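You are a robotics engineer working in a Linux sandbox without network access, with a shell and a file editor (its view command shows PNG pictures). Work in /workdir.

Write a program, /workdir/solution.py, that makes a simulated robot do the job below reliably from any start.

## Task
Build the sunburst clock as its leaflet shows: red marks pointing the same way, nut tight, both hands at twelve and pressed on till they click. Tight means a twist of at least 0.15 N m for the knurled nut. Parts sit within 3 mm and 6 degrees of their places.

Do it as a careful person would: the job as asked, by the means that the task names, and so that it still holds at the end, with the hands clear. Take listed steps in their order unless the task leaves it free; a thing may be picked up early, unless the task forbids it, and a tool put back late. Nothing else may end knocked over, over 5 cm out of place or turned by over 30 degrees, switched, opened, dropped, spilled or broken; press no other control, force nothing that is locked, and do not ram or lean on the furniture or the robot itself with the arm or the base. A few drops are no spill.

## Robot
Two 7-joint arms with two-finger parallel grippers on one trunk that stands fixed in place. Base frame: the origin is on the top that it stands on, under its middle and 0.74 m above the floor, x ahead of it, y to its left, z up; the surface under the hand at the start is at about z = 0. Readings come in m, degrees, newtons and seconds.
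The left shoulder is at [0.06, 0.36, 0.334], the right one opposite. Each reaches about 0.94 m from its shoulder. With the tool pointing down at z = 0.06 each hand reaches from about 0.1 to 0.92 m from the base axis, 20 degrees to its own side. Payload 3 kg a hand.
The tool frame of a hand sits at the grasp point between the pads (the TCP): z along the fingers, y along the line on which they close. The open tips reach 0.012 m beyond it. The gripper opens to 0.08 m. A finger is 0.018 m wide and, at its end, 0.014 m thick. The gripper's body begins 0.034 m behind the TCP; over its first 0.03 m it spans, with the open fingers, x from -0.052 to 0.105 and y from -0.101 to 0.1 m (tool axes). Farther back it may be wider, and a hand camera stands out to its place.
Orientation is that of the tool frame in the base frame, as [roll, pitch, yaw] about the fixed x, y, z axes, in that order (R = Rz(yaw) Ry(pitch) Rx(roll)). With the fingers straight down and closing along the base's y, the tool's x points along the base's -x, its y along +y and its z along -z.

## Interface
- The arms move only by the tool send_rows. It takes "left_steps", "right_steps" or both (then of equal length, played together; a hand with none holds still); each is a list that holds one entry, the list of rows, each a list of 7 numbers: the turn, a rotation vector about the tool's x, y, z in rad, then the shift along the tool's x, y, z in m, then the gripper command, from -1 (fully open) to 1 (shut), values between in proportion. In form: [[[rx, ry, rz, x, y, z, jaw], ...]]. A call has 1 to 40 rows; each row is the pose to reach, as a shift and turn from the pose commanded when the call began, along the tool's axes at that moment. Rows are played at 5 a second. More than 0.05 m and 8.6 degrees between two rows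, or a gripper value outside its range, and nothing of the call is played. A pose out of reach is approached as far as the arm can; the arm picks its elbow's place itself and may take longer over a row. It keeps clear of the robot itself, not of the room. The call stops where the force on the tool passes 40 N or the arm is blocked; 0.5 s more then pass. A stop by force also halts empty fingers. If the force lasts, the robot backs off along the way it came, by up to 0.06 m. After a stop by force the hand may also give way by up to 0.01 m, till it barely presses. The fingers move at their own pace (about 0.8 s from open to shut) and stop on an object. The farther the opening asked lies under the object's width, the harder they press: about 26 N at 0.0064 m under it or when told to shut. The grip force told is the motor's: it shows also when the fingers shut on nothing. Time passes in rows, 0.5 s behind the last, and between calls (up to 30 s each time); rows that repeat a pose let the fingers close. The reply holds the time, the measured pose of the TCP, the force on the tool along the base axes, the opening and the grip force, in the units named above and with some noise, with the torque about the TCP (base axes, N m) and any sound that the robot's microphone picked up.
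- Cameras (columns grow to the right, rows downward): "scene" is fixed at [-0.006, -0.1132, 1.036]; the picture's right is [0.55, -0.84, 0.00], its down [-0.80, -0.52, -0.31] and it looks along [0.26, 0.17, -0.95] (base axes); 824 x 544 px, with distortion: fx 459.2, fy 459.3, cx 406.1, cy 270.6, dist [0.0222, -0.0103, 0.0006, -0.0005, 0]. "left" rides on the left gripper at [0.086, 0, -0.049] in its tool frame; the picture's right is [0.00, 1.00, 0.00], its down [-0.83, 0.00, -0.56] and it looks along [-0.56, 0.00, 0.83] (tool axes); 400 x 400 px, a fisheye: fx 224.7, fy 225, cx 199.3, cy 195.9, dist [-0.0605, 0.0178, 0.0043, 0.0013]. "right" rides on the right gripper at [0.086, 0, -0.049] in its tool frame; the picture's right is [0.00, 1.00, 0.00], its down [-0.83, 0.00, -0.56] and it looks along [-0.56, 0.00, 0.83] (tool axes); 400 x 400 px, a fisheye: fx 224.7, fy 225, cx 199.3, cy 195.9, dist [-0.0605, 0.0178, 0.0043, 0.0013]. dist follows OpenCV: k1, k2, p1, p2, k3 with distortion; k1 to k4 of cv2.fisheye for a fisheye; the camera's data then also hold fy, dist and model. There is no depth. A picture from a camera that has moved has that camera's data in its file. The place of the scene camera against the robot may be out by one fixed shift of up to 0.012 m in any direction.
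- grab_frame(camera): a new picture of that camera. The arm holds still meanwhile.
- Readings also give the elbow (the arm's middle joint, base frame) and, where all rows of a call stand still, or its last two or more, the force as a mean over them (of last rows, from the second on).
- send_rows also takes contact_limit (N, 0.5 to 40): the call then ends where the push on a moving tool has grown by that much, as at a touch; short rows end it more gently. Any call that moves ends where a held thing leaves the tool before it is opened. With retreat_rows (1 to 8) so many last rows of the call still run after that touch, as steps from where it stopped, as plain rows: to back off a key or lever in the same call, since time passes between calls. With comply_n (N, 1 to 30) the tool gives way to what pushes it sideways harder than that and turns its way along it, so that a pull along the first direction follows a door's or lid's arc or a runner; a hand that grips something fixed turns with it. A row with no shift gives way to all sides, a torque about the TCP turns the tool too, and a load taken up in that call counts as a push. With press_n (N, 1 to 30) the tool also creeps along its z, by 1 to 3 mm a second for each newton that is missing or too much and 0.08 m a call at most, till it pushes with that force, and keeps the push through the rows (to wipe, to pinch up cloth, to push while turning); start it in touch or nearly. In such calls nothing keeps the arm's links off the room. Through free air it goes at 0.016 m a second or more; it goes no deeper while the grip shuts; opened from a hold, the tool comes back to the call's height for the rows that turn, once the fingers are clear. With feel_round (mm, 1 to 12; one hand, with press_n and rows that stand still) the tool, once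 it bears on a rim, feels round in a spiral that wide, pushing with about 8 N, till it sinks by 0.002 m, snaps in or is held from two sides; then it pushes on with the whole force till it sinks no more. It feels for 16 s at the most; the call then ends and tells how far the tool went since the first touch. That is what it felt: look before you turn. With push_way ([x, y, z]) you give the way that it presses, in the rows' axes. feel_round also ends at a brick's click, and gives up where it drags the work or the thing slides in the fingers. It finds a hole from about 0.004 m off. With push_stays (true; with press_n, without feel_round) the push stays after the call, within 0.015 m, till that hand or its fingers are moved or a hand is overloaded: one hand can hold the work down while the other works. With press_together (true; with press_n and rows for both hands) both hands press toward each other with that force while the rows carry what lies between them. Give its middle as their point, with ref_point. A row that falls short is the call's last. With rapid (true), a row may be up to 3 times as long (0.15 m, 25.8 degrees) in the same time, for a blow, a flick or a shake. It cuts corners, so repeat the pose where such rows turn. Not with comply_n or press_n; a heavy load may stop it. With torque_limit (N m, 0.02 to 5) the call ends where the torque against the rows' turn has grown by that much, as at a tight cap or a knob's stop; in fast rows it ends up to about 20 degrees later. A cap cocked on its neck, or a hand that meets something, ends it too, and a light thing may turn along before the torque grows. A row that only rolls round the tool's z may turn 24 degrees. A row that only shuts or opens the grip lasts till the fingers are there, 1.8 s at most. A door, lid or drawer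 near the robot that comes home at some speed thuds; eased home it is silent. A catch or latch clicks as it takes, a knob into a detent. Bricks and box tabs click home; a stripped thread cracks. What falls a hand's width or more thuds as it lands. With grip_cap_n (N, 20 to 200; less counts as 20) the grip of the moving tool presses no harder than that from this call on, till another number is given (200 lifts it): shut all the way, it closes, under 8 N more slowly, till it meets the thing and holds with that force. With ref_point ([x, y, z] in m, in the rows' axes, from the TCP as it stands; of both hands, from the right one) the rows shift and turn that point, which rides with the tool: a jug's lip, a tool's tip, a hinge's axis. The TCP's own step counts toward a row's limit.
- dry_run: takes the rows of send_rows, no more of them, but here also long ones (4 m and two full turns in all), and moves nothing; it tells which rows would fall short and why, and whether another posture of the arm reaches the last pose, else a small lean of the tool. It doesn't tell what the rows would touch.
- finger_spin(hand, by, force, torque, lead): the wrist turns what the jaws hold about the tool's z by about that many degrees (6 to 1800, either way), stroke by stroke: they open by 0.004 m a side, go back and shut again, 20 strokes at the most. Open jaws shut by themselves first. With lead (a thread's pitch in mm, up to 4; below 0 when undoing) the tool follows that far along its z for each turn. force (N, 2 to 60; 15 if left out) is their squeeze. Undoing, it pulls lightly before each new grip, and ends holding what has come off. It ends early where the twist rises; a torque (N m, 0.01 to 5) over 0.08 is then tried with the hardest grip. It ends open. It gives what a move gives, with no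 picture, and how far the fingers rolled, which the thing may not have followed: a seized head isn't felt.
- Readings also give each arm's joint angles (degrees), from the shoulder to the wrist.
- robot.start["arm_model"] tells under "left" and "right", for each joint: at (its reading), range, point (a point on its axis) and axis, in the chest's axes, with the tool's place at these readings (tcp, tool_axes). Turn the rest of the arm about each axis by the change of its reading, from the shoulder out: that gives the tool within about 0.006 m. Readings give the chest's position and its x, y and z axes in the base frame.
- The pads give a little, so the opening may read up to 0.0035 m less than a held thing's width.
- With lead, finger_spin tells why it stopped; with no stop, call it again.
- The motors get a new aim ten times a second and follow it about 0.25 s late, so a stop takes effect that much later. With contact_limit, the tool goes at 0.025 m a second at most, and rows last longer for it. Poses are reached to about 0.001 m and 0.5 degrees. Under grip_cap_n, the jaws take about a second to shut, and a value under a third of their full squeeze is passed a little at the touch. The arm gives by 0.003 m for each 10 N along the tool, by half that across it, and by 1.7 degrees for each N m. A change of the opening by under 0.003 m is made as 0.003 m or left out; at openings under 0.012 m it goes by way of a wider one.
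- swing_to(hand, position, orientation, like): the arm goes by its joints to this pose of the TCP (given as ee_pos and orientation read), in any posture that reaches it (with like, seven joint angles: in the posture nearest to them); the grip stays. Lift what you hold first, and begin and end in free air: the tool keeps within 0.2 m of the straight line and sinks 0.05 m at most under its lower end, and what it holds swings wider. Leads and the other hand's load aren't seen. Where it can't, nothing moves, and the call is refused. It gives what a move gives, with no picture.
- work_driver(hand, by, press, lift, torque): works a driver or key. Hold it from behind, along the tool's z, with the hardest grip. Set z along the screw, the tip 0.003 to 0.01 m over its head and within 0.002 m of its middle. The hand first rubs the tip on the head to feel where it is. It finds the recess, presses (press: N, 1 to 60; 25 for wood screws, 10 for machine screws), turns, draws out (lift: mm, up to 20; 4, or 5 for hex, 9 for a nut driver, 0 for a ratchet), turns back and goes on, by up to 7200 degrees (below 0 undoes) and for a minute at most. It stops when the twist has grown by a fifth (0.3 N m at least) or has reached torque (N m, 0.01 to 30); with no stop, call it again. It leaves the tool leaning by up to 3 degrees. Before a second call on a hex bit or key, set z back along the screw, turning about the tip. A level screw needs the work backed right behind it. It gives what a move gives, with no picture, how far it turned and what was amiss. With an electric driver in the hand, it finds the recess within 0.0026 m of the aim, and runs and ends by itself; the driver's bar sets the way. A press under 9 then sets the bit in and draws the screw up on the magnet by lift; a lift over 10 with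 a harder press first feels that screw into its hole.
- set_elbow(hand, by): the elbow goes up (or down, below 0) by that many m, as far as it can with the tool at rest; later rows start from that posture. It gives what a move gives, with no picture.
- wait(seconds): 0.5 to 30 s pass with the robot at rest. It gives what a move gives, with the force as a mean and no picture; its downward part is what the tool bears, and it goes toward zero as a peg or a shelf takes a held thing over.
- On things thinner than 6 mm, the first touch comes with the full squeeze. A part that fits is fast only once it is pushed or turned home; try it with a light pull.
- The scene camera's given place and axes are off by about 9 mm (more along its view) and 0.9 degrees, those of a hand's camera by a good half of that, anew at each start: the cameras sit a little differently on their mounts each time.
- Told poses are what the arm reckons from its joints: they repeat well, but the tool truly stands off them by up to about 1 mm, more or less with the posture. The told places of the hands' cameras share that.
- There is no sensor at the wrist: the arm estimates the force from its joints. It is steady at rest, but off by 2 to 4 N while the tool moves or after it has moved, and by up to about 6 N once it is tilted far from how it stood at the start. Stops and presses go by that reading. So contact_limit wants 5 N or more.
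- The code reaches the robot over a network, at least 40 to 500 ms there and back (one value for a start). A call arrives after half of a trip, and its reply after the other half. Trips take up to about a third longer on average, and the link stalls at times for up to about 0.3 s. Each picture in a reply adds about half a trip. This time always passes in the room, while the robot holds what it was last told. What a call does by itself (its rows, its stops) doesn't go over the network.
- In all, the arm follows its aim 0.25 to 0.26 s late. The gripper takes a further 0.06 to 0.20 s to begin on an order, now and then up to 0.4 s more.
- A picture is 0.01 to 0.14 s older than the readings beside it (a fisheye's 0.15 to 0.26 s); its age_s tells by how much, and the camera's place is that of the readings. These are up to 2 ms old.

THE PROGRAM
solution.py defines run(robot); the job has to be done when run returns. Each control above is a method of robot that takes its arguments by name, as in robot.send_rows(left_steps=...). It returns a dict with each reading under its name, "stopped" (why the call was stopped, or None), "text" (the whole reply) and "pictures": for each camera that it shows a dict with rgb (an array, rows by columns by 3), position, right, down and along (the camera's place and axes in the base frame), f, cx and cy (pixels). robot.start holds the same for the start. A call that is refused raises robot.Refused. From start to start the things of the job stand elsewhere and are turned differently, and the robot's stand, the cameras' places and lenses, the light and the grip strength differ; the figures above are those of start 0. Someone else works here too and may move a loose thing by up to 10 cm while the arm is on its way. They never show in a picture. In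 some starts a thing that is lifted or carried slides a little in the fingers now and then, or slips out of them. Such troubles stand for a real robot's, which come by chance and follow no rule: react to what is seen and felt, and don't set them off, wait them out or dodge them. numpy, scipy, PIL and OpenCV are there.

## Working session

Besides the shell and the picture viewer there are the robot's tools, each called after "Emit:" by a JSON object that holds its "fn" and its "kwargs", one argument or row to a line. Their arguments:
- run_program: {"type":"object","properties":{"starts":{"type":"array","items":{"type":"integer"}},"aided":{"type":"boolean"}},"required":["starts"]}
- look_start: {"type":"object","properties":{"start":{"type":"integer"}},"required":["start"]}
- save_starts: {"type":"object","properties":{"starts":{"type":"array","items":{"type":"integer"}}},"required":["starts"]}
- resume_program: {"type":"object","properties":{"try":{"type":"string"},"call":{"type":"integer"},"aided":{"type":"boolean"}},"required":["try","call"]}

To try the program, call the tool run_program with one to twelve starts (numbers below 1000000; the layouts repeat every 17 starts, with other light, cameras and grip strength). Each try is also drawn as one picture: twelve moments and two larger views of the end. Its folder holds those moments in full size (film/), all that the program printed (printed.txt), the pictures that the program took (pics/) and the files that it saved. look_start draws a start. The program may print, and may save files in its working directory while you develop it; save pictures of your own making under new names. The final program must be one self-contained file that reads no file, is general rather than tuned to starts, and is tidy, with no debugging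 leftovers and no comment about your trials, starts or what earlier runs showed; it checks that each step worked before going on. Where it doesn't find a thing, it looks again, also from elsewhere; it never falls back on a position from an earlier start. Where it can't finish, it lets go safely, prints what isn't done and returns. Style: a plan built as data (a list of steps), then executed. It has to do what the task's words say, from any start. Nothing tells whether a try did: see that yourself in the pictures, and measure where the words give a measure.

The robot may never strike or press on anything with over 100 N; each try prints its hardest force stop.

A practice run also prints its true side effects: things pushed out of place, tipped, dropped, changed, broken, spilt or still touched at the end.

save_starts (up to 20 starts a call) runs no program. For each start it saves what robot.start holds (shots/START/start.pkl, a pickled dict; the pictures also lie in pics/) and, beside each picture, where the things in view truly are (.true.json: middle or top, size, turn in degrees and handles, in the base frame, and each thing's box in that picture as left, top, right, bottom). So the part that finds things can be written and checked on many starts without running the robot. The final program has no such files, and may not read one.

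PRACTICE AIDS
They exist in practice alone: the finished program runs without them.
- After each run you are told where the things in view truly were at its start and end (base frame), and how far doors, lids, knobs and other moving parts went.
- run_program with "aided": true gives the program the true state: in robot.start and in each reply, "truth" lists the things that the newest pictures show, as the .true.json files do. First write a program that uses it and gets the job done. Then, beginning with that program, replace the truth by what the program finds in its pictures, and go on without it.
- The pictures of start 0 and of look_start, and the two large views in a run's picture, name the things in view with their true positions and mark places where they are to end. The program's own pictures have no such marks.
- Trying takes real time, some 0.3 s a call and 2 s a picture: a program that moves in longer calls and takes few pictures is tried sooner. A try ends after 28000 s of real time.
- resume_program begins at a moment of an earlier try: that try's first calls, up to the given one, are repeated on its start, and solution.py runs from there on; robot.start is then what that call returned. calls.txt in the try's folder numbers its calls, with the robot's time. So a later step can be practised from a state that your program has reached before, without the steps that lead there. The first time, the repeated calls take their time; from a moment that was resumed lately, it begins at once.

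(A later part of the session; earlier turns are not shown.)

```bash
cd /workdir && cat src/h_job.py src/i_plan.py
```

```text
# ---------------------------------------------------------------- building the clock

PIN_TOP, SHAFT_TOP, DIAL_FACE, HUB_HEIGHT = 0.025, 0.056, 0.029, 0.009
NUT_OPENING, HUB_OPENING, BESIDE_SHAFT = 0.036, 0.023, 0.0055
NUT_GRIP_HEIGHT = DIAL_FACE + 0.003 + TIP
STROKE, THREAD_PITCH = 60.0, 1.2 * MM
# Twists in N m: enough if the fingers slip at it, and where the turning ends if they do not.
TIGHT, FIRM = 0.16, 0.26
NEARLY_SEATED = 1.5 * MM
BALL_REACH = 0.1328
BALL_GRIPS = [grip_at((*spun((BALL_REACH, 0), angle), 0.001), angle + yaw, tilt, 0.0136, 0.011)
              for angle, (yaw, tilt) in product(range(30, 360, 60), ((180, -8), (180, -15), (0, 35), (0, 45)))]
# A hand rests so far above its place till it is pressed, with these forces in turn.
CATCH, PRESSES = 1.3 * MM, (18, 24, 30)
# Where a part is tried on its pins or shaft: mm along and across the camera's line of sight.
TRIALS = [(0, 0), (0.8, 0), (-0.8, 0), (0, 0.8), (0, -0.8), (1.7, 0), (-1.7, 0), (2.7, 0), (-2.7, 0)]
# The ways in which a part may have slid in the fingers, in the tool's frame.
SLIDES = [np.eye(4), *(shift(x, 0, z) for x, z in product((-0.005, 0, 0.005), (-0.004, 0.004))),
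          *(shift(z=0.008) @ turn(axis, angle) @ shift(z=-0.008)
            for axis, angle in product("yz", (-32, -24, -16, -8, 8, 16, 24, 32)))]


def along_thread(tool, angle):
    return tool @ turn("z", angle) @ shift(z=THREAD_PITCH * angle / 360)


@contextmanager
def reported():
    try:
        yield
    except Setback as setback:
        print(f"While recovering: {setback}")


class Job(Picker):
    """The steps of the plan."""

    def in_the_way(self, shape):
        """What may hide a part near the clock: a ray lies behind the shaft, a hand blends with the other one."""
        things = [Thing(BACK, self.back)] if shape in RAYS else [
            thing for thing in self.clock(self.back) if thing.shape in HANDS and thing.shape is not shape]
        return lambda view, where: things

    def see_held(self, arm, view, pushed):
        """Brings the pose of the part in the fingers up to date; a push can only have slid it upward."""
        def fit_held(guess, spread, reach):
            return fit(shape, [view], guess, spread, reach, self.in_the_way(shape), lambda view: view.tool)

        self.check_hold(arm)
        shape, before = arm.held.shape, arm.held.pose
        spread = leeway(1, 0.3, 1, 2)
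        if shape in SMALL:
            spread = leeway(0.1, 1, 2, 2) if pushed else leeway(1, 0.05, 0.5, 2)
        held = fit_held(before, spread, 8 if pushed else 4)
        if held.quality < 0.6 or apart(held.pose, before) > 1.2 * MM:
            slid = max((fit_held(slide @ before, leeway(2, 2, 3, 4), 8) for slide in SLIDES),
                       key=lambda thing: thing.quality)
            held = slid if slid.quality > held.quality + 0.08 else held
        if held.quality < 0.45:
            raise Setback(f"the {shape.name} has shifted in the fingers")
        if shape is NUT:
            held.pose = held.pose @ turn("z", -heading(inv(before) @ held.pose))
        arm.held = view.held = held

    def see_both(self, arm, pushed=False):
        """Looks at the held part and at the back; False if the back has moved too far to go straight on."""
        view, before = arm.look(), self.back
        self.see_held(arm, view, pushed)
        return self.see_back(arm, view) and apart(before, self.back) < 0.012

    def goal(self, arm, place, above=0.0):
        """The tool pose that has the held part so far above its place."""
        return self.back @ lifted(place, above) @ inv(arm.held.pose)

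    def height_over(self, arm, place):
        return (inv(self.back @ place) @ arm.tool @ arm.held.pose)[2, 3]

    def carry_over(self, arm, place):
        """Brings the held part above its place, wherever the back now lies."""
        for _ in range(4):
            posture = self.posture_over(arm, self.goal(arm, place), arm.posture, arm.gap)[1]
            if posture is None:
                self.set_down(arm)
                raise Setback("the part has to be taken another way round")
            arm.swing(posture)
            if self.see_both(arm) and arm.at(raised(self.goal(arm, place), arm.gap), 0.012):
                return
        raise Setback("the clock back does not stay in place")

    def lower(self, arm, place):
        """Lowers the held part over its pins or shaft, trying a little aside where it catches."""
        def look(pushed):
            if not self.see_both(arm, pushed):
                raise Setback("the clock back moved as the part came")

        def seated():
            self.check_hold(arm)
            return self.height_over(arm, place) < (1.2 * MM if arm.held.shape is NUT else 2 * MM)

        entry = height = (PIN_TOP if arm.held.shape in RAYS else SHAFT_TOP) - place[2, 3]
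        arm.move(self.goal(arm, place, entry + 0.004), 0.005, contact_limit=TOUCH + 2)
        look(False)
        carried = arm.held
        for trial, options in [*product(TRIALS, [{}]), ((0, 0), {"feel_round": 3.0})]:
            aside = shift(*spun(trial, heading(arm.tool)) * MM)
            arm.centre(aside @ self.goal(arm, place, height + 0.002))
            arm.glide(aside @ self.goal(arm, place, -MM), MM, contact_limit=TOUCH)
            caught = not seated()
            if caught:
                arm.press(8, [np.eye(4)] * 12, **options)
                arm.ease()
            if caught or arm.held.shape in HANDS:
                arm.held = carried
                look(True)
            if seated():
                return
            height = self.height_over(arm, place)
            arm.rise(0.002)
        raise Setback(f"the {arm.held.shape.name} does not go down to its place")

    def seen_on_clock(self, part, view):
        """The pose on the back at which a part is seen, or None; a hand may point any way."""
        def support(thing):
            return (2 * thing.quality - 1) * len(thing.matches[0].found)

        shape, is_hand = part.shape, part.shape in HANDS
        seen = max((fit(shape, [view], self.back @ part.pose @ turn("z", angle), leeway(2, 1.5, 1.5, 3), 4,
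                        self.in_the_way(shape)) for angle in range(0, 360, 5 if is_hand else 360)), key=support)
        off = inv(self.back @ part.pose) @ seen.pose
        if seen.quality < 0.5 or norm(off[:2, 3]) > 0.0025 or off[2, 3] > 0.003 or lean(off) > 3.5:
            return None
        if is_hand:
            blade = share_found(seen, shape.edges.points[:, 1, 0] > 0.008)
            return part.pose @ turn("z", heading(off)) if (blade or 0) > 0.6 else None
        return part.pose if shape is NUT or abs(heading(off)) < 5 else None

    def sight_last(self, arm):
        """Looks, from up to three sides, for the part that was mounted last; False if it is not at its place."""
        part = self.mounted[-1]
        for view in chain([arm.look()], islice(self.views_of(arm, carry(self.back, part.pose[:3, 3]), 0.17), 2)):
            where = self.seen_on_clock(part, view) if self.see_back(arm, view) else None
            if where is not None:
                part.pose = where
                return True
        return False

    def check_placed(self, arm):
        if not self.sight_last(arm):
            part = self.mounted.pop()
            self.lose(part.shape, self.back @ part.pose)
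            raise Setback(f"the {part.shape.name} is not at its place")

    def lay(self, step):
        """Lays a part on the back, over its pins or shaft."""
        arm = self.pick(step.shape, step.place)
        self.carry_over(arm, step.place)
        self.lower(arm, step.place)
        self.let_go(arm)
        self.mounted.append(Thing(step.shape, step.place))
        self.check_placed(arm)

    def on_axis(self, height, yaw):
        return shift(*carry(self.back, (0, 0, height))) @ downward(yaw)

    def stand_for(self, arm, height, stroke):
        """Cost, yaw and posture over the clock's axis, with room to go down to a height and roll by a stroke."""
        options = []
        for yaw in range(-180, 180, 15):
            start = self.on_axis(height, yaw)
            tools = [start @ turn("z", stroke), start, lifted(start)]
            cost, posture = self.room.best_posture(arm.side, tools, arm.posture, NUT_OPENING)
            options.append((cost + self.misgiving(arm, start), yaw, posture))
        return min(options, key=lambda option: option[:2])

    def check_back(self, arm):
        before = self.back
        if not self.see_back(arm, arm.look()) or apart(before, self.back) > 0.012:
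            raise Setback("the clock back moved as the hand came")

    def stand_on_axis(self, arm, height, gap, stroke):
        """Brings a hand over the clock's axis, a little above a height; returns its yaw."""
        _, yaw, posture = self.stand_for(arm, height, stroke)
        if posture is None:
            raise Setback("the clock is out of reach")
        self.barred.append((arm.side, self.on_axis(height, yaw)))
        arm.set_jaw(gap)
        arm.swing(posture)
        self.check_back(arm)
        arm.move(self.on_axis(height + 0.016, yaw), 0.005, contact_limit=TOUCH + 2)
        return yaw

    def choose_ball(self):
        """The arm, grip and posture for holding the clock that leave the other arm most room at the nut."""
        best = Choice(np.inf, Thing(BACK, self.back), None, None, None, PARKED[0])
        for arm, grip in product(self.arms.values(), BALL_GRIPS):
            tool = self.back @ grip.tool
            with self.room.supposing(self.other(arm).side, PARKED[0]):
                cost, posture = self.posture_over(arm, tool, arm.posture, grip.opening)
            cost += self.misgiving(arm, tool)
            if cost + 1 < best.cost and self.has_room(best.thing, grip):
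                with self.room.supposing(arm.side, followed(arm.side, posture, tool)):
                    cost += self.stand_for(self.other(arm), NUT_GRIP_HEIGHT, STROKE)[0]
                if cost < best.cost:
                    best = best._replace(cost=cost, arm=arm, grip=grip, posture=posture)
        if best.arm is None:
            raise Setback("the clock is out of reach")
        return best

    def steady_clock(self):
        """Takes hold of one of the clock's balls, so that it cannot turn with the nut; returns that arm."""
        _, _, arm, grip, posture, parked = self.choose_ball()
        self.barred.append((arm.side, self.back @ grip.tool))
        self.other(arm).park(parked)
        arm.set_jaw(grip.opening)
        arm.swing(posture)
        self.check_back(arm)
        arm.move(raised(self.back @ grip.tool, grip.opening, 0.026), 0.005, contact_limit=TOUCH + 2)
        self.close_on(arm, Thing(BACK, self.back), grip)
        return arm

    def nut_height(self, arm):
        """How high the nut's underside is over the dial's face."""
        view = arm.look()
        back = self.fit_back([view], self.back, leeway(2, 1, 0.3, 1), 6)
        if not is_back(back, True) or apart(back.pose, self.back) > 0.004:
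            raise Setback("the clock back moved under the hand")
        seen = max((fit(NUT, [view], back.pose @ shift(z=DIAL_FACE + z * MM), leeway(0.2, 1.5, 0.1, 1), 3)
                    for z in (1, 4, 7)), key=lambda thing: thing.quality)
        if seen.quality < 0.45:
            raise Setback("the nut is not seen on its thread")
        height = (inv(back.pose) @ seen.pose)[2, 3]
        self.mounted[-1].pose = shift(z=height)
        return height - DIAL_FACE

    def screw(self, arm, start, angle):
        """Rolls the hand to an angle of the stroke, and holds it there for the force to be read."""
        goal = along_thread(start, angle)
        stopped = arm.rows([inv(arm.aim) @ stop for stop in between(arm.aim, goal, 0.01, 22.0) + [goal] * 3])
        if stopped:
            raise Setback(f"the hand was stopped at the nut ({stopped})")

    def run_down(self, arm, start, strokes):
        """Turns the loose nut by up to four strokes."""
        stroke = [inv(arm.aim) @ along_thread(start, STROKE * third / 3) for third in (0, 1, 2, 3, 3, 3, 2, 1, 0, 0)]
        if arm.rows(stroke * strokes, ([0.0] * 5 + [NUT_OPENING] * 5) * strokes, torque_limit=0.45):
            arm.set_jaw(NUT_OPENING)
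            self.screw(arm, start, 0)

    def wring(self, arm, start):
        """One stroke in small steps, till the twist is firm; returns the greatest twist."""
        holder = self.other(arm)

        def twist_at(angle):
            self.screw(arm, start, angle)
            return np.cross(arm.reply[holder.side + "_mean force"], holder.tool[:3, 3] - self.back[:3, 3])[2]

        idle, angle, greatest = twist_at(0), 0, 0.0
        arm.set_jaw(0.0)
        if abs(arm.gap - 0.025) > 0.003 or arm.reply[holder.side + "_finger_gap"] < 0.009:
            raise Setback("the fingers did not close well on the nut and the clock")
        while angle < STROKE and greatest < FIRM:
            angle = min(angle + (15 if greatest < 0.06 else 5), STROKE)
            greatest = max(greatest, twist_at(angle) - idle)
        arm.set_jaw(NUT_OPENING)
        self.screw(arm, start, 0)
        return greatest

    def tighten(self, step):
        """One hand holds the clock; the other runs the nut down its thread and turns it tight."""
        holder = self.steady_clock()
        arm = self.other(holder)
        start = self.on_axis(NUT_GRIP_HEIGHT, self.stand_on_axis(arm, NUT_GRIP_HEIGHT, NUT_OPENING, STROKE))
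        arm.move(start, 0.002, contact_limit=TOUCH + 1)
        twists = [0.0, 0.0]
        for _ in range(30):
            height = self.nut_height(arm)
            if height > NEARLY_SEATED:
                self.run_down(arm, start, min(1 + int((height - NEARLY_SEATED) / THREAD_PITCH * 360 / STROKE), 4))
            elif twists[-1] >= FIRM or sorted(twists)[-2] >= TIGHT:
                arm.withdraw()
                return self.let_go(holder)
            else:
                twists.append(self.wring(arm, start))
        raise Setback("the nut does not get tight")

    def stand_over_hub(self, height, gap, stroke):
        """Brings the better placed hand over the clock's axis; returns its arm and yaw."""
        def cost(arm):
            with self.room.supposing(self.other(arm).side, PARKED[0]):
                return self.stand_for(arm, height, stroke)[0] + (arm.posture[0] < -35)

        arm = min(self.arms.values(), key=cost)
        self.other(arm).park()
        return arm, self.stand_on_axis(arm, height, gap, stroke)

    def turn_to_twelve(self, hand):
        """Turns a hand that sits loose on its shaft."""
        height, error = hand.pose[2, 3] + 0.003 + TIP, np.clip(heading(hand.pose), -STROKE, STROKE)
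        arm, yaw = self.stand_over_hub(height, HUB_OPENING, error)
        arm.move(self.on_axis(height, yaw), 0.002, contact_limit=TOUCH + 1)
        arm.centre(self.on_axis(height, yaw))
        arm.set_jaw(0.0)
        arm.glide(self.on_axis(height, yaw - error), torque_limit=0.3)
        self.let_go(arm)
        self.check_placed(arm)

    def click_home(self, hand, place):
        """Presses a hub down with the fingertips, close beside the shaft, till it clicks."""
        home = place[2, 3] + HUB_HEIGHT + TIP
        arm, yaw = self.stand_over_hub(home, BESIDE_SHAFT, 0.0)
        arm.centre(self.on_axis(home + 0.011, yaw))
        arm.glide(self.on_axis(home - MM, yaw), MM, contact_limit=TOUCH)
        for force in PRESSES:
            if not arm.clicked:
                arm.press(force, [np.eye(4)] * 6)
        arm.clicked |= abs((inv(self.back) @ arm.tool)[2, 3] - home) < 0.5 * MM
        arm.ease()
        arm.withdraw()
        if not arm.clicked:
            self.check_placed(arm)
            raise Setback("it did not click")
        hand.pose = level(hand.pose, place[2, 3])
        self.sight_last(arm)

    def press_on(self, step):
        """Sets a hand on its shaft, sees that it points at twelve, and presses it till it clicks."""
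        if self.mounted[-1].shape is not step.shape:
            self.lay(step._replace(place=lifted(step.place, CATCH)))
        hand = self.mounted[-1]
        if not any(arm.clicked for arm in self.arms.values()):
            for _ in range(3):
                if abs(heading(hand.pose)) > 2.5:
                    self.turn_to_twelve(hand)
            if abs(heading(hand.pose)) > 4:
                raise Setback("it does not stay at twelve")
            self.click_home(hand, step.place)
        if abs(heading(hand.pose)) > 6:
            raise Setback("it is fast, but not at twelve")

    def stand_clear(self, step):
        """Parks the arms. What one still holds is first laid on whatever is beneath it."""
        for arm in self.arms.values():
            if arm.held is not None:
                arm.glide(lifted(arm.aim, -arm.aim[2, 3]), 0.004, contact_limit=TOUCH)
                self.let_go(arm)
            arm.withdraw()
            arm.park()

    def recover(self):
        """After a setback: puts down what is held and brings the hands up, empty."""
        for arm in self.arms.values():
            with reported():
                self.check_hold(arm)
            with reported():
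                if arm.held is None and arm.jaw == 0:
                    arm.ease()
                    arm.set_jaw(arm.gap + 0.006)
                arm.withdraw()
                if arm.held is not None:
                    elsewhere = arm.held.shape in RAYS or apart(self.taken_from, self.back) < 0.17
                    self.set_down(arm, [] if elsewhere else [self.taken_from])

    def carry_out(self, step):
        """Tries a step till it has worked; False if it does not."""
        self.barred = []
        for arm in self.arms.values():
            arm.clicked = False
        for _ in range(ATTEMPTS):
            try:
                step.action(self, step)
                return True
            except Setback as setback:
                print(f"{step.name}: {setback}")
                self.recover()
        return False


# ---------------------------------------------------------------- the plan

Step = namedtuple("Step", "name action shape place", defaults=(None, None))
ATTEMPTS = 8


def ray_step(shape, hour):
    return Step(f"{shape.name} at {hour}", Job.lay, shape, turn("z", -30 * hour) @ shift(0.088, 0, 0.018))


STAND_CLEAR = Step("hands clear", Job.stand_clear)
PLAN = [
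    Step("parts found", Job.survey),
    *(ray_step(BROWN_RAY, hour) for hour in (12, 4, 8)),
    *(ray_step(TEAL_RAY, hour) for hour in (2, 6, 10)),
    Step("dial on, red marks the same way", Job.lay, DIAL, shift(z=0.026)),
    Step("nut on its thread", Job.lay, NUT, shift(z=0.0363)),
    Step("nut tight", Job.tighten),
    Step("hour hand at twelve", Job.press_on, HOUR_HAND, shift(z=0.039)),
    Step("minute hand at twelve", Job.press_on, MINUTE_HAND, shift(z=0.048)),
    STAND_CLEAR,
]


def run(robot):
    job = Job(robot)
    for number, step in enumerate(PLAN):
        if not job.carry_out(step):
            job.carry_out(STAND_CLEAR)
            print("Not done:", "; ".join(left.name for left in PLAN[number:]))
            return
    print("The clock is built.")
```

```bash
cd /workdir && cat dev/spy.py dev/show_fits.py dev/build.sh && ls dev && cat runs/051_start39/printed.txt && tail -40 runs/051_start39/log.txt | cut -c1-220
```

```text
"""dev instrumentation: logs fits and replies to log.txt, keeps pictures with truth, stores state per step"""
import sys,time,pickle,traceback; sys.path[:0]=['/workdir','/workdir/dev']
import clock as C, numpy as np
np.set_printoptions(precision=2,suppress=True,linewidth=200)
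SC=np.array([1e3]*3+[57.3]*3)
SH={x.name:x for x in(C.BACK,C.DIAL,C.NUT,C.BROWN_RAY,C.TEAL_RAY,C.HOUR_HAND,C.MINUTE_HAND,C.LEAFLET)}
LOG=None
def log(*a):
    global LOG
    LOG=LOG or open('log.txt','w'); print(*a,file=LOG,flush=True)
class Spy:
    def __init__(s,robot):
        s._r=robot; s.start=robot.start; s.Refused=robot.Refused; s.n=0; s.truth=robot.start.get('truth'); s.fits=[]; s.views={}; s.t=0
    def __getattr__(s,name):
        f=getattr(s._r,name)
        def call(**kw):
            s.n+=1
            try: r=f(**kw)
            except s.Refused as e: log(f' #{s.n} {name} REFUSED {e}'); raise
            if name=='grab_frame': s.truth=r.get('truth')
            else:
                side=kw.get('hand') or ('left' if 'left_steps' in kw else 'right'); s.t=r['t']
                opt={k:v for k,v in kw.items() if k not in('hand','left_steps','right_steps','position','orientation','like','push_way')}
                extra=[l[:110] for l in r['text'].split('\n') if not l.startswith(('left','right','chest','t:','stops so far','head pan'))]
                who=sys._getframe(1)
                while who.f_code.co_name in('rows','glide','move','rise','press','set_jaw','swing','hop','centre'): last=who.f_code.co_name; who=who.f_back
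                if opt or extra or r['stopped']: log(f" #{s.n} {who.f_code.co_name} {side[0]} {opt} z={r[side+'_ee_pos'][2]*1e3:.1f} F={r[side+'_force']} T={r[side+'_ft_torque'][2]} gap={r[side+'_finger_gap']}/{r[side+'_grip_force']} {extra or ''}")
            return r
        return call
def wrapm(cls,name,after):
    f=getattr(cls,name)
    def g(self,*a,**k):
        r=f(self,*a,**k); after(self,r,*a); return r
    setattr(cls,name,g)
def install(robot):
    spy=Spy(robot); fit0=C.fit; V0=C.View.__init__
    def init(self,picture,*a,**k):
        V0(self,picture,*a,**k); self.pic=picture; self.n=spy.n; self.truth=spy.truth
    C.View.__init__=init
    def fit(shape,views,guess,spread,reach=4.,covers=lambda v,w:(),carrier=None):
        t=fit0(shape,views,guess,spread,reach,covers,carrier or (lambda v:np.eye(4)))
        who=sys._getframe(1)
        while who.f_code.co_name in('fit_back','<genexpr>'): who=who.f_back
        if views[0].mount.calibrated and (who.f_code.co_name not in('seek','seen_on_clock') or t.quality>(.45 if shape not in C.HANDS or who.f_code.co_name=='seek' else .6)):
            log(f"   fit#{views[-1].n} {who.f_code.co_name} {shape.name} q={t.quality:.2f} n={sum(len(m.found) for m in t.matches)} d={C.untwist(C.inv(guess)@t.pose)*SC} at={t.pose[:3,3]*1e3}")
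            spy.fits.append(dict(who=who.f_code.co_name,shape=shape.name,held=carrier is not None,guess=guess,pose=t.pose,q=t.quality,spread=spread,reach=reach,views=[v.n for v in views],covers=[[(c.shape.name,c.pose) for c in covers(v,t.pose)] for v in views]))
        for v in views: spy.views[v.n]=dict(pic=v.pic,gap=v.gap,error=v.mount.error,truth=v.truth)
        return t
    C.fit=fit
    wrapm(C.Picker,'choose',lambda j,r,*a: log('choice',r and (r.arm.side,f'cost {r.cost:.1f} drawback {r.grip.drawback:.1f} yaw {C.heading(r.grip.tool):.0f} tilt {180-C.lean(r.grip.tool):.0f} x {r.grip.tool[0,3]*1e3:.0f} open {r.grip.opening*1e3:.0f} parked {r.parked[0]}',r.posture.round(),r.thing.pose[:3,3]*1e3)))
    wrapm(C.Job,'wring',lambda j,r,*a: log('   wring',round(r,3)))
    wrapm(C.Job,'choose_ball',lambda j,r,*a: log('ball',r.arm.side,round(r.cost,1),round(180-C.lean(r.grip.tool)),r.posture.round()))
    wrapm(C.Job,'height_over',lambda j,r,arm,place: log('   offset',C.untwist(C.inv(j.back@place)@arm.tool@arm.held.pose)*SC))
    wrapm(C.Job,'seen_on_clock',lambda j,r,part,view: log('   on clock',part.shape.name,None if r is None else round(C.heading(r),1),[(t['name'][:9],t['centre'],t['yaw'],t['tilt']) for t in spy.truth or [] if part.shape in C.HANDS and ('hand' in t['name'] or 'back' in t['name'])]))
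    wrapm(C.Job,'nut_height',lambda j,r,*a: log('   nut height',round(r*1e3,2),[(t['yaw'],t['foot_top_z'][0]) for t in spy.truth or [] if t['name'] in('knurled nut','clock back')]))
    spy.save=lambda: pickle.dump(dict(fits=spy.fits,views=spy.views),open('fits.pkl','wb'))
    return spy
def restore(job,path):
    s=pickle.load(open(path,'rb'))
    job.set_back(s['back']); job.loose=[C.Thing(SH[n],p) for n,p in s['loose']]; job.mounted=[C.Thing(SH[n],p) for n,p in s['mounted']]
    job.room.leaflet=s['leaflet']; job.room.clutter=s['clutter']; job.kit_places=s.get('kit',[t.pose[:2,3] for t in job.loose]); job.ray_places=s.get('rays',[])
    for k,a in job.arms.items(): a.mount.error,a.offsets,a.jaw=s['err'][k]; a.mount.calibrated=True; a.read(a.reply)
def store(job,spy,path='state.pkl'):
    pickle.dump(dict(back=job.back,loose=[(t.shape.name,t.pose) for t in job.loose],mounted=[(t.shape.name,t.pose) for t in job.mounted],leaflet=job.room.leaflet,clutter=job.room.clutter,kit=job.kit_places,rays=job.ray_places,err={s:(a.mount.error,a.offsets,a.jaw) for s,a in job.arms.items()},n=spy.n),open(path,'wb'))
def run(robot,state=None,first=0,last=99,prepare=None):
    spy=install(robot); job=C.Job(spy); t0=time.time()
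    try:
        if state: restore(job,state)
        if prepare: prepare(job)
        for k,step in list(enumerate(C.PLAN))[first:last+1]:
            log(f'== {k} {step.name} call {spy.n} t={spy.t} real={time.time()-t0:.0f}')
            if not job.carry_out(step): print('GAVE UP at',step.name); job.carry_out(C.STAND_CLEAR); break
            store(job,spy,f'state{k}.pkl')
        else: print('done',round(time.time()-t0),'s')
    except Exception: traceback.print_exc(file=sys.stdout)
    log(f'== end call {spy.n} t={spy.t} real={time.time()-t0:.0f}'); spy.save()
import sys; sys.path[:0]=['/workdir','/workdir/dev']
from pv import *
import pickle
SN={x.name:x for x in(BACK,DIAL,NUT,BROWN_RAY,TEAL_RAY,HOUR_HAND,MINUTE_HAND)}
def load(run):
    D=pickle.load(open(f'/workdir/runs/{run}/fits.pkl','rb')); V={}
    for n,v in D['views'].items():
        m=Mount(); m.error=v['error']; m.calibrated=True; V[n]=View(v['pic'],m,v['gap']); V[n].raw=np.asarray(v['pic']['rgb']); V[n].truth=v['truth']; V[n].n=n
    return D['fits'],V
def pic(f,V,s=4,crop=120,k=-1):
    v=V[f['views'][k]]; where=(v.tool if f['held'] else np.eye(4))@f['pose']
    m=match_edges(v,SN[f['shape']],where,1.5,[Thing(SN[n],p) for n,p in f['covers'][k]])
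    im=overlay(v,m,where,s,crop); cv2.putText(im,f"{v.n} {f['shape']} {f['q']:.2f}",(4,16),0,.55,(255,255,0),1); return im
if __name__=='__main__':
    F,V=load(sys.argv[1]); name=sys.argv[2]; s=int(sys.argv[3]); crop=int(sys.argv[4]); want=list(map(int,sys.argv[5:]))
    last={f['views'][-1]:f for f in F if name in f['shape'] and (not want or f['views'][-1] in want)}
    grid([pic(f,V,s,crop) for f in list(last.values())[:16]],4)
#!/bin/bash
cat /workdir/src/[a-z]_*.py > /workdir/clock.py
__pycache__
build.sh
cal1.py
cal_back_cam.npy
cal_back_tcp.npy
cal_lback_cam.npy
cals.pkl
data.py
g1.py
g2.py
g3.py
g4.py
g5.py
g_job_old.txt
gd.py
geo.py
gfit.py
gfit2.py
hops.py
hub.png
hubpics.py
keep
kin.py
kin0.py
lay.py
lib.py
m0.png
m1.png
m2.png
m3.png
m4.png
mont.py
mount.py
probe.py
probe10.py
probe2.py
probe3.py
probe4.py
probe5.py
probe6.py
probe7.py
probe8.py
probe9.py
pv.py
r1.txt
r2.txt
reach.py
sh1.py
show.py
show_fits.py
spy.py
src_v1
src_v2
src_v3
t1.py
t10.py
t11.py
t12.py
t13.py
t14.py
t15.py
t16.pkl
t16.py
t2.py
t20.py
t21.py
t21a.pkl
t21b.pkl
t21b.py
t22.py
t23.py
t24.py
t24_0.pkl
t24_1.pkl
t24b.py
t3.py
t4.py
t5.py
t6.py
t7.py
t8.py
t9.py
t_kin.py
tight1.py
tri.py
v.png
v2.png
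vis.py
long brown ray at 8: the left arm was stopped (stopped (left hand): the held thing left the tool; the commanded pose is now the measured one)
While recovering: the long brown ray slipped out of the fingers
long brown ray at 8: the long brown ray is not where it was seen
long brown ray at 8: the long brown ray is not where it was seen
long brown ray at 8: the long brown ray is not where it was seen
long brown ray at 8: the long brown ray is not where it was seen
long brown ray at 8: the long brown ray is not where it was seen
long brown ray at 8: the long brown ray is not where it was seen
long brown ray at 8: the long brown ray is not where it was seen
GAVE UP at long brown ray at 8
   fit#451 recognise long brown ray q=0.57 n=90 d=[ 0.08  0.17 -0.02  0.09  0.33  0.37] at=[315.32 384.36   2.89]
   fit#451 recognise long brown ray q=0.27 n=73 d=[ 0.34  0.17 -0.19 -0.01  0.04 -0.5 ] at=[332.08 374.07   2.72]
   fit#451 confirm short teal ray q=1.00 n=76 d=[ 0.24  0.28 -0.04  0.04 -0.1   0.06] at=[343.56 326.78   8.57]
   fit#451 confirm short teal ray q=0.91 n=76 d=[ 0.24  0.14  0.06 -0.01  0.1  -0.08] at=[250.14 340.28   9.35]
 #452 approach r {'contact_limit': 8.0} z=32.8 F=[-0.2, -0.4, 1.4] T=0.07 gap=0.0293/0.1 
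   fit#454 approach long brown ray q=0.34 n=90 d=[-0.47 -0.34  0.35  0.04  0.06  0.45] at=[315.45 383.79   3.24]
choice ('right', 'cost 6.6 drawback 1.5 yaw 180 tilt 0 x -25 open 29 parked 5.0', array([ 64.,  58.,  11.,  67., -11.,  56.,   9.]), array([315.32, 384.36,   2.9 ]))
   fit#459 recognise long brown ray q=0.56 n=90 d=[-0.27  0.02  0.06 -0.01  0.3  -0.59] at=[315.19 384.12   2.96]
   fit#459 recognise long brown ray q=0.56 n=90 d=[-0.27  0.02  0.06 -0.01  0.3  -0.23] at=[315.19 384.12   2.96]
   fit#459 recognise long brown ray q=0.23 n=73 d=[ 0.22 -1.59  0.17 -0.   -0.01 -1.76] at=[331.6  374.4    3.07]
   fit#459 confirm short teal ray q=0.97 n=76 d=[-0.17 -0.08  0.15  0.04 -0.06 -0.05] at=[343.62 326.59   8.72]
   fit#459 confirm short teal ray q=0.93 n=76 d=[-0.18 -0.   -0.06  0.02  0.07 -0.01] at=[250.11 340.1    9.29]
 #460 approach r {'contact_limit': 8.0} z=32.6 F=[-1.6, 0.8, 1.5] T=0.04 gap=0.0293/0.1 
   fit#462 approach long brown ray q=0.27 n=90 d=[-0.63 -0.09  0.5   0.07  0.1   0.09] at=[315.03 383.5    3.46]
choice ('right', 'cost 6.6 drawback 1.5 yaw 180 tilt 0 x -25 open 29 parked 5.0', array([ 65.,  58.,  10.,  67., -10.,  56.,   9.]), array([315.19, 384.12,   2.96]))
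   fit#467 recognise long brown ray q=0.52 n=90 d=[-0.02 -0.08  0.07  0.1   0.3  -0.19] at=[315.26 384.07   3.03]
   fit#467 recognise long brown ray q=0.53 n=90 d=[-0.02 -0.08  0.07  0.1   0.3  -0.39] at=[315.26 384.07   3.03]
   fit#467 recognise long brown ray q=0.25 n=73 d=[ 0.57 -0.22 -0.04 -0.    0.   -0.16] at=[332.26 373.84   2.92]
   fit#467 confirm short teal ray q=1.00 n=76 d=[ 0.03 -0.04 -0.05  0.05 -0.09  0.03] at=[343.66 326.61   8.67]
   fit#467 confirm short teal ray q=0.86 n=76 d=[ 0.01 -0.03 -0.    0.03  0.09  0.1 ] at=[250.14 340.11   9.29]
 #468 approach r {'contact_limit': 8.0} z=31.8 F=[-0.1, -0.1, 1.5] T=0.01 gap=0.0293/0.0 
 #469 approach r {'contact_limit': 8.0} z=33.4 F=[-0.6, 0.2, 0.3] T=0.06 gap=0.0293/0.0 
   fit#471 approach long brown ray q=0.29 n=90 d=[-0.75 -0.07  0.61  0.08  0.15  0.74] at=[315.02 383.35   3.63]
choice ('right', 'cost 6.6 drawback 1.5 yaw 180 tilt 0 x -25 open 29 parked 5.0', array([65., 58.,  9., 67., -9., 56.,  9.]), array([315.26, 384.07,   3.03]))
   fit#476 recognise long brown ray q=0.56 n=90 d=[ 0.2  -0.05 -0.05  0.11  0.35  0.41] at=[315.38 384.23   2.97]
   fit#476 recognise long brown ray q=0.56 n=90 d=[ 0.19 -0.04 -0.03  0.1   0.35  0.05] at=[315.37 384.23   2.99]
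   fit#476 recognise long brown ray q=0.23 n=71 d=[-0.63 -0.44  0.15 -0.01  0.02 -1.87] at=[333.1  372.81   3.18]
   fit#476 confirm short teal ray q=0.96 n=76 d=[ 0.05 -0.04  0.04  0.06 -0.07  0.03] at=[343.7  326.65   8.71]
   fit#476 confirm short teal ray q=0.91 n=76 d=[ 0.09 -0.02 -0.04 -0.01  0.14 -0.03] at=[250.18 340.2    9.25]
 #477 approach r {'contact_limit': 8.0} z=32.6 F=[-0.7, 0.2, 0.9] T=0.04 gap=0.0293/0.1 
   fit#479 approach long brown ray q=0.38 n=90 d=[ 0.09  0.44  0.71 -0.02  0.03 -0.7 ] at=[315.01 384.49   3.68]
choice ('right', 'cost 6.6 drawback 1.5 yaw 180 tilt 0 x -25 open 29 parked 5.0', array([ 65.,  58.,  10.,  67., -10.,  56.,   9.]), array([315.38, 384.23,   2.97]))
   fit#484 recognise long brown ray q=0.60 n=90 d=[-0.15  0.08 -0.04  0.    0.33 -0.51] at=[315.26 384.12   2.93]
   fit#484 recognise long brown ray q=0.59 n=90 d=[ 1.2   0.65 -0.03  0.    0.34 -0.53] at=[315.26 384.09   2.95]
   fit#484 recognise long brown ray q=0.24 n=72 d=[ 0.08 -0.26  0.01  0.01  0.   -0.37] at=[332.12 373.6    2.99]
   fit#484 confirm short teal ray q=0.99 n=76 d=[-0.1   0.14 -0.    0.05 -0.04 -0.04] at=[343.55 326.57   8.71]
   fit#484 confirm short teal ray q=0.91 n=76 d=[-0.1   0.11 -0.11  0.04  0.08 -0.05] at=[250.06 340.11   9.14]
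 #485 approach r {'contact_limit': 8.0} z=32.4 F=[-0.1, -0.6, 1.3] T=0.07 gap=0.0293/0.0 
   fit#487 approach long brown ray q=0.40 n=90 d=[ 0.76  0.28  0.58  0.01  0.08 -0.64] at=[315.31 384.93   3.52]
== end call 495 t=675.5 real=911
```

```bash
cd /workdir && cat dev/t24.py && cat runs/051_start43/printed.txt && head -60 runs/051_start43/log.txt | cut -c1-220; ls runs/051_start43
```

```text
import sys; sys.path[:0]=['/workdir','/workdir/dev']
from show_fits import *
import clock,glob
NAMES={v.name:k for k,v in SH.items()}
class R: pass
rows=[]
runs=sorted(glob.glob('/workdir/runs/0[45]*_start*/state0.pkl'))
runs=[r for r in runs if int(r.split('/')[-2][:3])>=48][int(sys.argv[1])::2]
for p in runs:
    run=p.split('/')[-2]; F,V=load(run); s=pickle.load(open(p,'rb'))
    vs=[V[n] for n in [f for f in F if f['who']=='seek'][0]['views']]
    b=Bench.__new__(Bench); b.room=Room(); b.room.leaflet=s['leaflet']; b.back=s['back']; b.loose=[]
    for shape,count in KIT:
        T=[true_pose(t) for w in vs for t in w.truth or [] if t['name']==NAMES[shape.name]]
        z=on_table(shape)[-1]
        G=search(shape,vs,TABLE_MIDDLE,TABLE_EXTENT,z,0.003 if shape is DIAL else 0.002,4*count+2,vacant=b.vacant)
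        ths=[]
        for k,g in enumerate(G):
            t=fit(shape,vs,g,leeway(3,.5,.3,6),3)
            per=[(len(m.found),int((abs(misfit(v,m,t.pose))<.8).sum()),int(m.found.sum()),norm(v.camera[:3,3]-t.pose[:3,3])) for v,m in zip(vs,t.matches)]
            e=min([(apart(t.pose,u)*1e3+(0 if shape is NUT else abs(wrap(heading(t.pose)-heading(u)))*.3)) for u in T],default=999)
            rows.append((run,shape.name,k,e,t.quality,np.array(per),t.pose[:2,3])); ths.append((e,t))
        for e,t in sorted(ths,key=lambda x:x[0]):
            if e<8 and b.vacant(t.pose[:2,3],0.): b.loose.append(t)
    pickle.dump(rows,open(f'/workdir/dev/t24_{sys.argv[1]}.pkl','wb'))
minute hand at twelve: the left arm found no free way
minute hand at twelve: the right arm found no free way
minute hand at twelve: the right arm found no free way
minute hand at twelve: the left arm found no free way
minute hand at twelve: the left arm found no free way
minute hand at twelve: the left arm found no free way
minute hand at twelve: the right arm found no free way
minute hand at twelve: the right arm found no free way
GAVE UP at minute hand at twelve
== 0 parts found call 0 t=0 real=0
   fit#9 calibrate clock back q=0.95 n=494 d=[-0.08  0.11 -0.3   0.   -0.14  0.02] at=[256.26 109.08   0.37]
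   fit#12 calibrate clock back q=0.93 n=463 d=[-0.01  0.02 -0.38 -0.09 -0.15  0.07] at=[256.33 108.99   0.28]
   fit#15 calibrate clock back q=0.86 n=461 d=[ 0.18 -0.04  0.1   0.06 -0.08  0.01] at=[256.52 108.93   0.76]
   fit#18 calibrate clock back q=0.84 n=452 d=[-0.05 -0.14  0.29 -0.1  -0.04 -0.04] at=[256.29 108.83   0.95]
   fit#32 calibrate clock back q=0.95 n=501 d=[-0.    0.14  0.15 -0.19 -0.17  0.04] at=[255.62 109.34   0.37]
   fit#35 calibrate clock back q=0.87 n=461 d=[ 0.06 -0.03 -0.27  0.08 -0.07  0.02] at=[255.68 109.17  -0.05]
   fit#38 calibrate clock back q=0.85 n=474 d=[-0.04  0.01  0.05  0.09 -0.07  0.05] at=[255.58 109.22   0.27]
   fit#41 calibrate clock back q=0.91 n=456 d=[ 0.01 -0.02  0.08  0.05  0.02 -0.04] at=[255.63 109.18   0.29]
   fit#51 seek dial q=0.75 n=721 d=[-1.19  0.68  1.6  -0.16 -0.18  3.65] at=[ 411.05 -166.01    1.6 ]
   fit#51 seek nut q=0.83 n=185 d=[-0.48  1.11  0.35 -0.01  0.01  4.76] at=[273.52 -80.89   0.35]
   fit#51 seek minute hand q=0.45 n=349 d=[ 0.89  0.67 -0.33 -0.01  0.07 -1.32] at=[ 173.1  -133.8    -0.33]
   fit#51 seek hour hand q=0.71 n=278 d=[ 0.97  0.69 -0.38  0.    0.04 -0.13] at=[ 173.18 -133.85   -0.38]
   fit#51 seek hour hand q=0.54 n=272 d=[ 1.1  -1.03 -0.32  0.    0.03  2.06] at=[ 236.5  -238.     -0.32]
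   fit#51 seek long brown ray q=0.67 n=395 d=[ 0.21 -0.52  0.27  0.02  0.23 -1.44] at=[352.55 352.11  10.27]
   fit#51 seek long brown ray q=0.70 n=321 d=[-0.75 -0.65  0.25  0.05  0.15 -0.08] at=[260.45 371.11  10.25]
   fit#51 seek long brown ray q=0.60 n=391 d=[-1.76  0.08  0.3  -0.03  0.23  1.4 ] at=[443.6  334.28  10.3 ]
   fit#51 seek long brown ray q=0.50 n=379 d=[ 1.58 -0.42 -0.1  -0.03 -0.08  1.04] at=[445.34 346.51   9.9 ]
   fit#51 seek long brown ray q=0.69 n=29 d=[ 0.73 -6.03  0.12  0.01  0.01  4.3 ] at=[-106.06 -230.44   10.12]
   fit#51 seek short teal ray q=0.71 n=319 d=[-0.4  -0.37  0.3  -0.05  0.16 -0.46] at=[306.26 361.53  10.3 ]
   fit#51 seek short teal ray q=0.61 n=338 d=[-0.4  -2.3   0.26  0.02  0.14 -0.74] at=[398.2  343.21  10.26]
   fit#51 seek short teal ray q=0.65 n=346 d=[-1.16  0.    0.75  0.03  0.16 -1.63] at=[489.87 324.85  10.75]
   fit#51 seek short teal ray q=0.47 n=346 d=[ 3.22 -1.32  0.5  -0.04 -0.04 -1.28] at=[488.29 308.97  10.5 ]
   fit#51 seek short teal ray q=0.47 n=66 d=[-0.56  0.36  0.02  0.01  0.04  1.08] at=[ -28.64 -293.8    10.02]
   fit#51 seek short teal ray q=0.58 n=48 d=[ 0.03 -0.81 -0.02 -0.01  0.01  2.18] at=[ -69.22 -324.22    9.98]
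   fit#51 seek short teal ray q=0.70 n=43 d=[-0.14  1.57 -0.01 -0.   -0.01  3.29] at=[ -78.45 -364.27    9.99]
== 1 long brown ray at 12 call 51 t=66.1 real=436
choice ('left', 'cost 1.4 drawback 0.0 yaw 180 tilt 0 x 0 open 32 parked -50.0', array([ 15.,   6., -11., 159.,   4.,  15.,  82.]), array([443.6 , 334.28,  10.3 ]))
   fit#56 recognise long brown ray q=0.93 n=90 d=[ 0.87 -0.52 -0.47 -0.    0.06 -0.47] at=[444.25 335.06   9.82]
   fit#56 recognise long brown ray q=0.94 n=90 d=[ 0.87 -0.52 -0.5  -0.    0.07 -0.67] at=[444.25 335.06   9.79]
   fit#56 recognise long brown ray q=0.29 n=90 d=[-0.88  1.8   0.17 -0.01 -0.09 -0.2 ] at=[448.52 346.84  10.47]
   fit#56 confirm short teal ray q=0.92 n=76 d=[ 0.88 -0.68 -0.95  0.    0.04 -1.63] at=[490.67 325.63   9.8 ]
   fit#56 confirm short teal ray q=0.86 n=76 d=[ 0.99  0.13  0.02  0.01  0.01 -0.63] at=[398.26 344.2   10.28]
 #57 approach l {'contact_limit': 8.0} z=39.5 F=[0.6, 0.0, 0.7] T=0.06 gap=0.0323/0.0 
   fit#59 approach long brown ray q=0.81 n=90 d=[-0.01 -0.06  0.51  0.01 -0.    0.08] at=[444.31 335.04  10.3 ]
   fit#59 take long brown ray q=0.87 n=180 d=[-0.02  0.05 -0.06  0.01  0.01 -0.06] at=[444.26 335.03  10.24]
 #60 close_on l {'contact_limit': 7.0} z=23.9 F=[0.6, -1.6, 0.8] T=0.02 gap=0.0323/0.0 
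   fit#63 take long brown ray q=0.88 n=86 d=[-0.23  0.87  0.02  0.   -0.15  0.06] at=[443.36 334.95  10.27]
   fit#68 fit_held long brown ray q=0.95 n=86 d=[0.03 0.03 0.03 0.38 0.04 0.06] at=[-0.47  0.1  13.34]
   fit#68 see_back clock back q=0.92 n=274 d=[-0.51  0.85 -0.19  0.18 -0.15  0.03] at=[255.13 110.06  -0.01]
 #69 lower l {'contact_limit': 8.0} z=43.1 F=[-0.4, -0.4, 0.9] T=0.09 gap=0.0257/28.9 
   fit#71 fit_held long brown ray q=0.83 n=86 d=[-0.06  0.05 -0.04  0.28 -0.16 -0.02] at=[-0.42  0.16 13.39]
   fit#71 see_back clock back q=0.93 n=181 d=[ 0.11 -0.2   0.37 -0.07 -0.05 -0.03] at=[255.24 109.85   0.37]
 #79 lower l {'contact_limit': 6.0} z=32.2 F=[0.1, -0.2, 0.4] T=0.07 gap=0.0257/29.5 
   offset [-0.09  0.4  -0.15  0.01 -0.    0.21]
   offset [-0.09  0.4  -0.15  0.01 -0.    0.21]
   fit#83 see_back clock back q=0.90 n=279 d=[ 0.04  0.09 -0.26  0.05  0.13  0.02] at=[255.28 109.94   0.11]
   fit#83 seen_on_clock long brown ray q=0.86 n=90 d=[-0.33  0.43  0.06 -0.2   0.27 -0.06] at=[342.93 108.37  18.19]
   on clock long brown ray 0.0 []
== 2 long brown ray at 4 call 83 t=131.9 real=476
choice ('left', 'cost 4.2 drawback 0.0 yaw 180 tilt 0 x 0 open 32 parked -50.0', array([-70., -33.,  94., 168.,  75.,  34.,  30.]), array([352.55, 352.11,  10.27]))
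   fit#88 recognise long brown ray q=0.97 n=90 d=[ 0.68  0.81 -0.36 -0.01  0.16  0.34] at=[351.89 352.94   9.91]
   fit#88 recognise long brown ray q=0.97 n=90 d=[-0.77  0.51 -0.37 -0.01  0.16 -0.31] at=[351.9  352.95   9.9 ]
   fit#88 recognise long brown ray q=0.34 n=90 d=[-1.71 -0.43  0.18 -0.03 -0.07  1.72] at=[353.92 365.87  10.45]
   fit#88 confirm short teal ray q=0.88 n=76 d=[ 0.61  0.4  -0.08 -0.02 -0.03  0.78] at=[306.02 362.22  10.22]
   fit#88 confirm short teal ray q=0.92 n=76 d=[-0.46 -0.23 -0.84 -0.    0.02 -0.16] at=[398.39 343.7    9.45]
 #89 approach l {'contact_limit': 8.0} z=39.3 F=[0.1, -0.6, 0.9] T=0.15 gap=0.0328/0.1 
   fit#91 approach long brown ray q=0.92 n=90 d=[ 0.01 -0.07 -0.17  0.    0.03  0.02] at=[351.96 352.93   9.74]
   fit#91 take long brown ray q=0.92 n=180 d=[ 0.02  0.02 -0.01 -0.03  0.06 -0.01] at=[351.95 352.96   9.73]
 #92 close_on l {'contact_limit': 7.0} z=23.8 F=[0.0, 0.3, 0.4] T=-0.01 gap=0.0328/0.0 
calls.txt
film
film.png
fits.pkl
log.txt
pics
printed.txt
solution.py
state0.pkl
state1.pkl
state10.pkl
state2.pkl
state3.pkl
state4.pkl
state5.pkl
state6.pkl
state7.pkl
state8.pkl
state9.pkl
```

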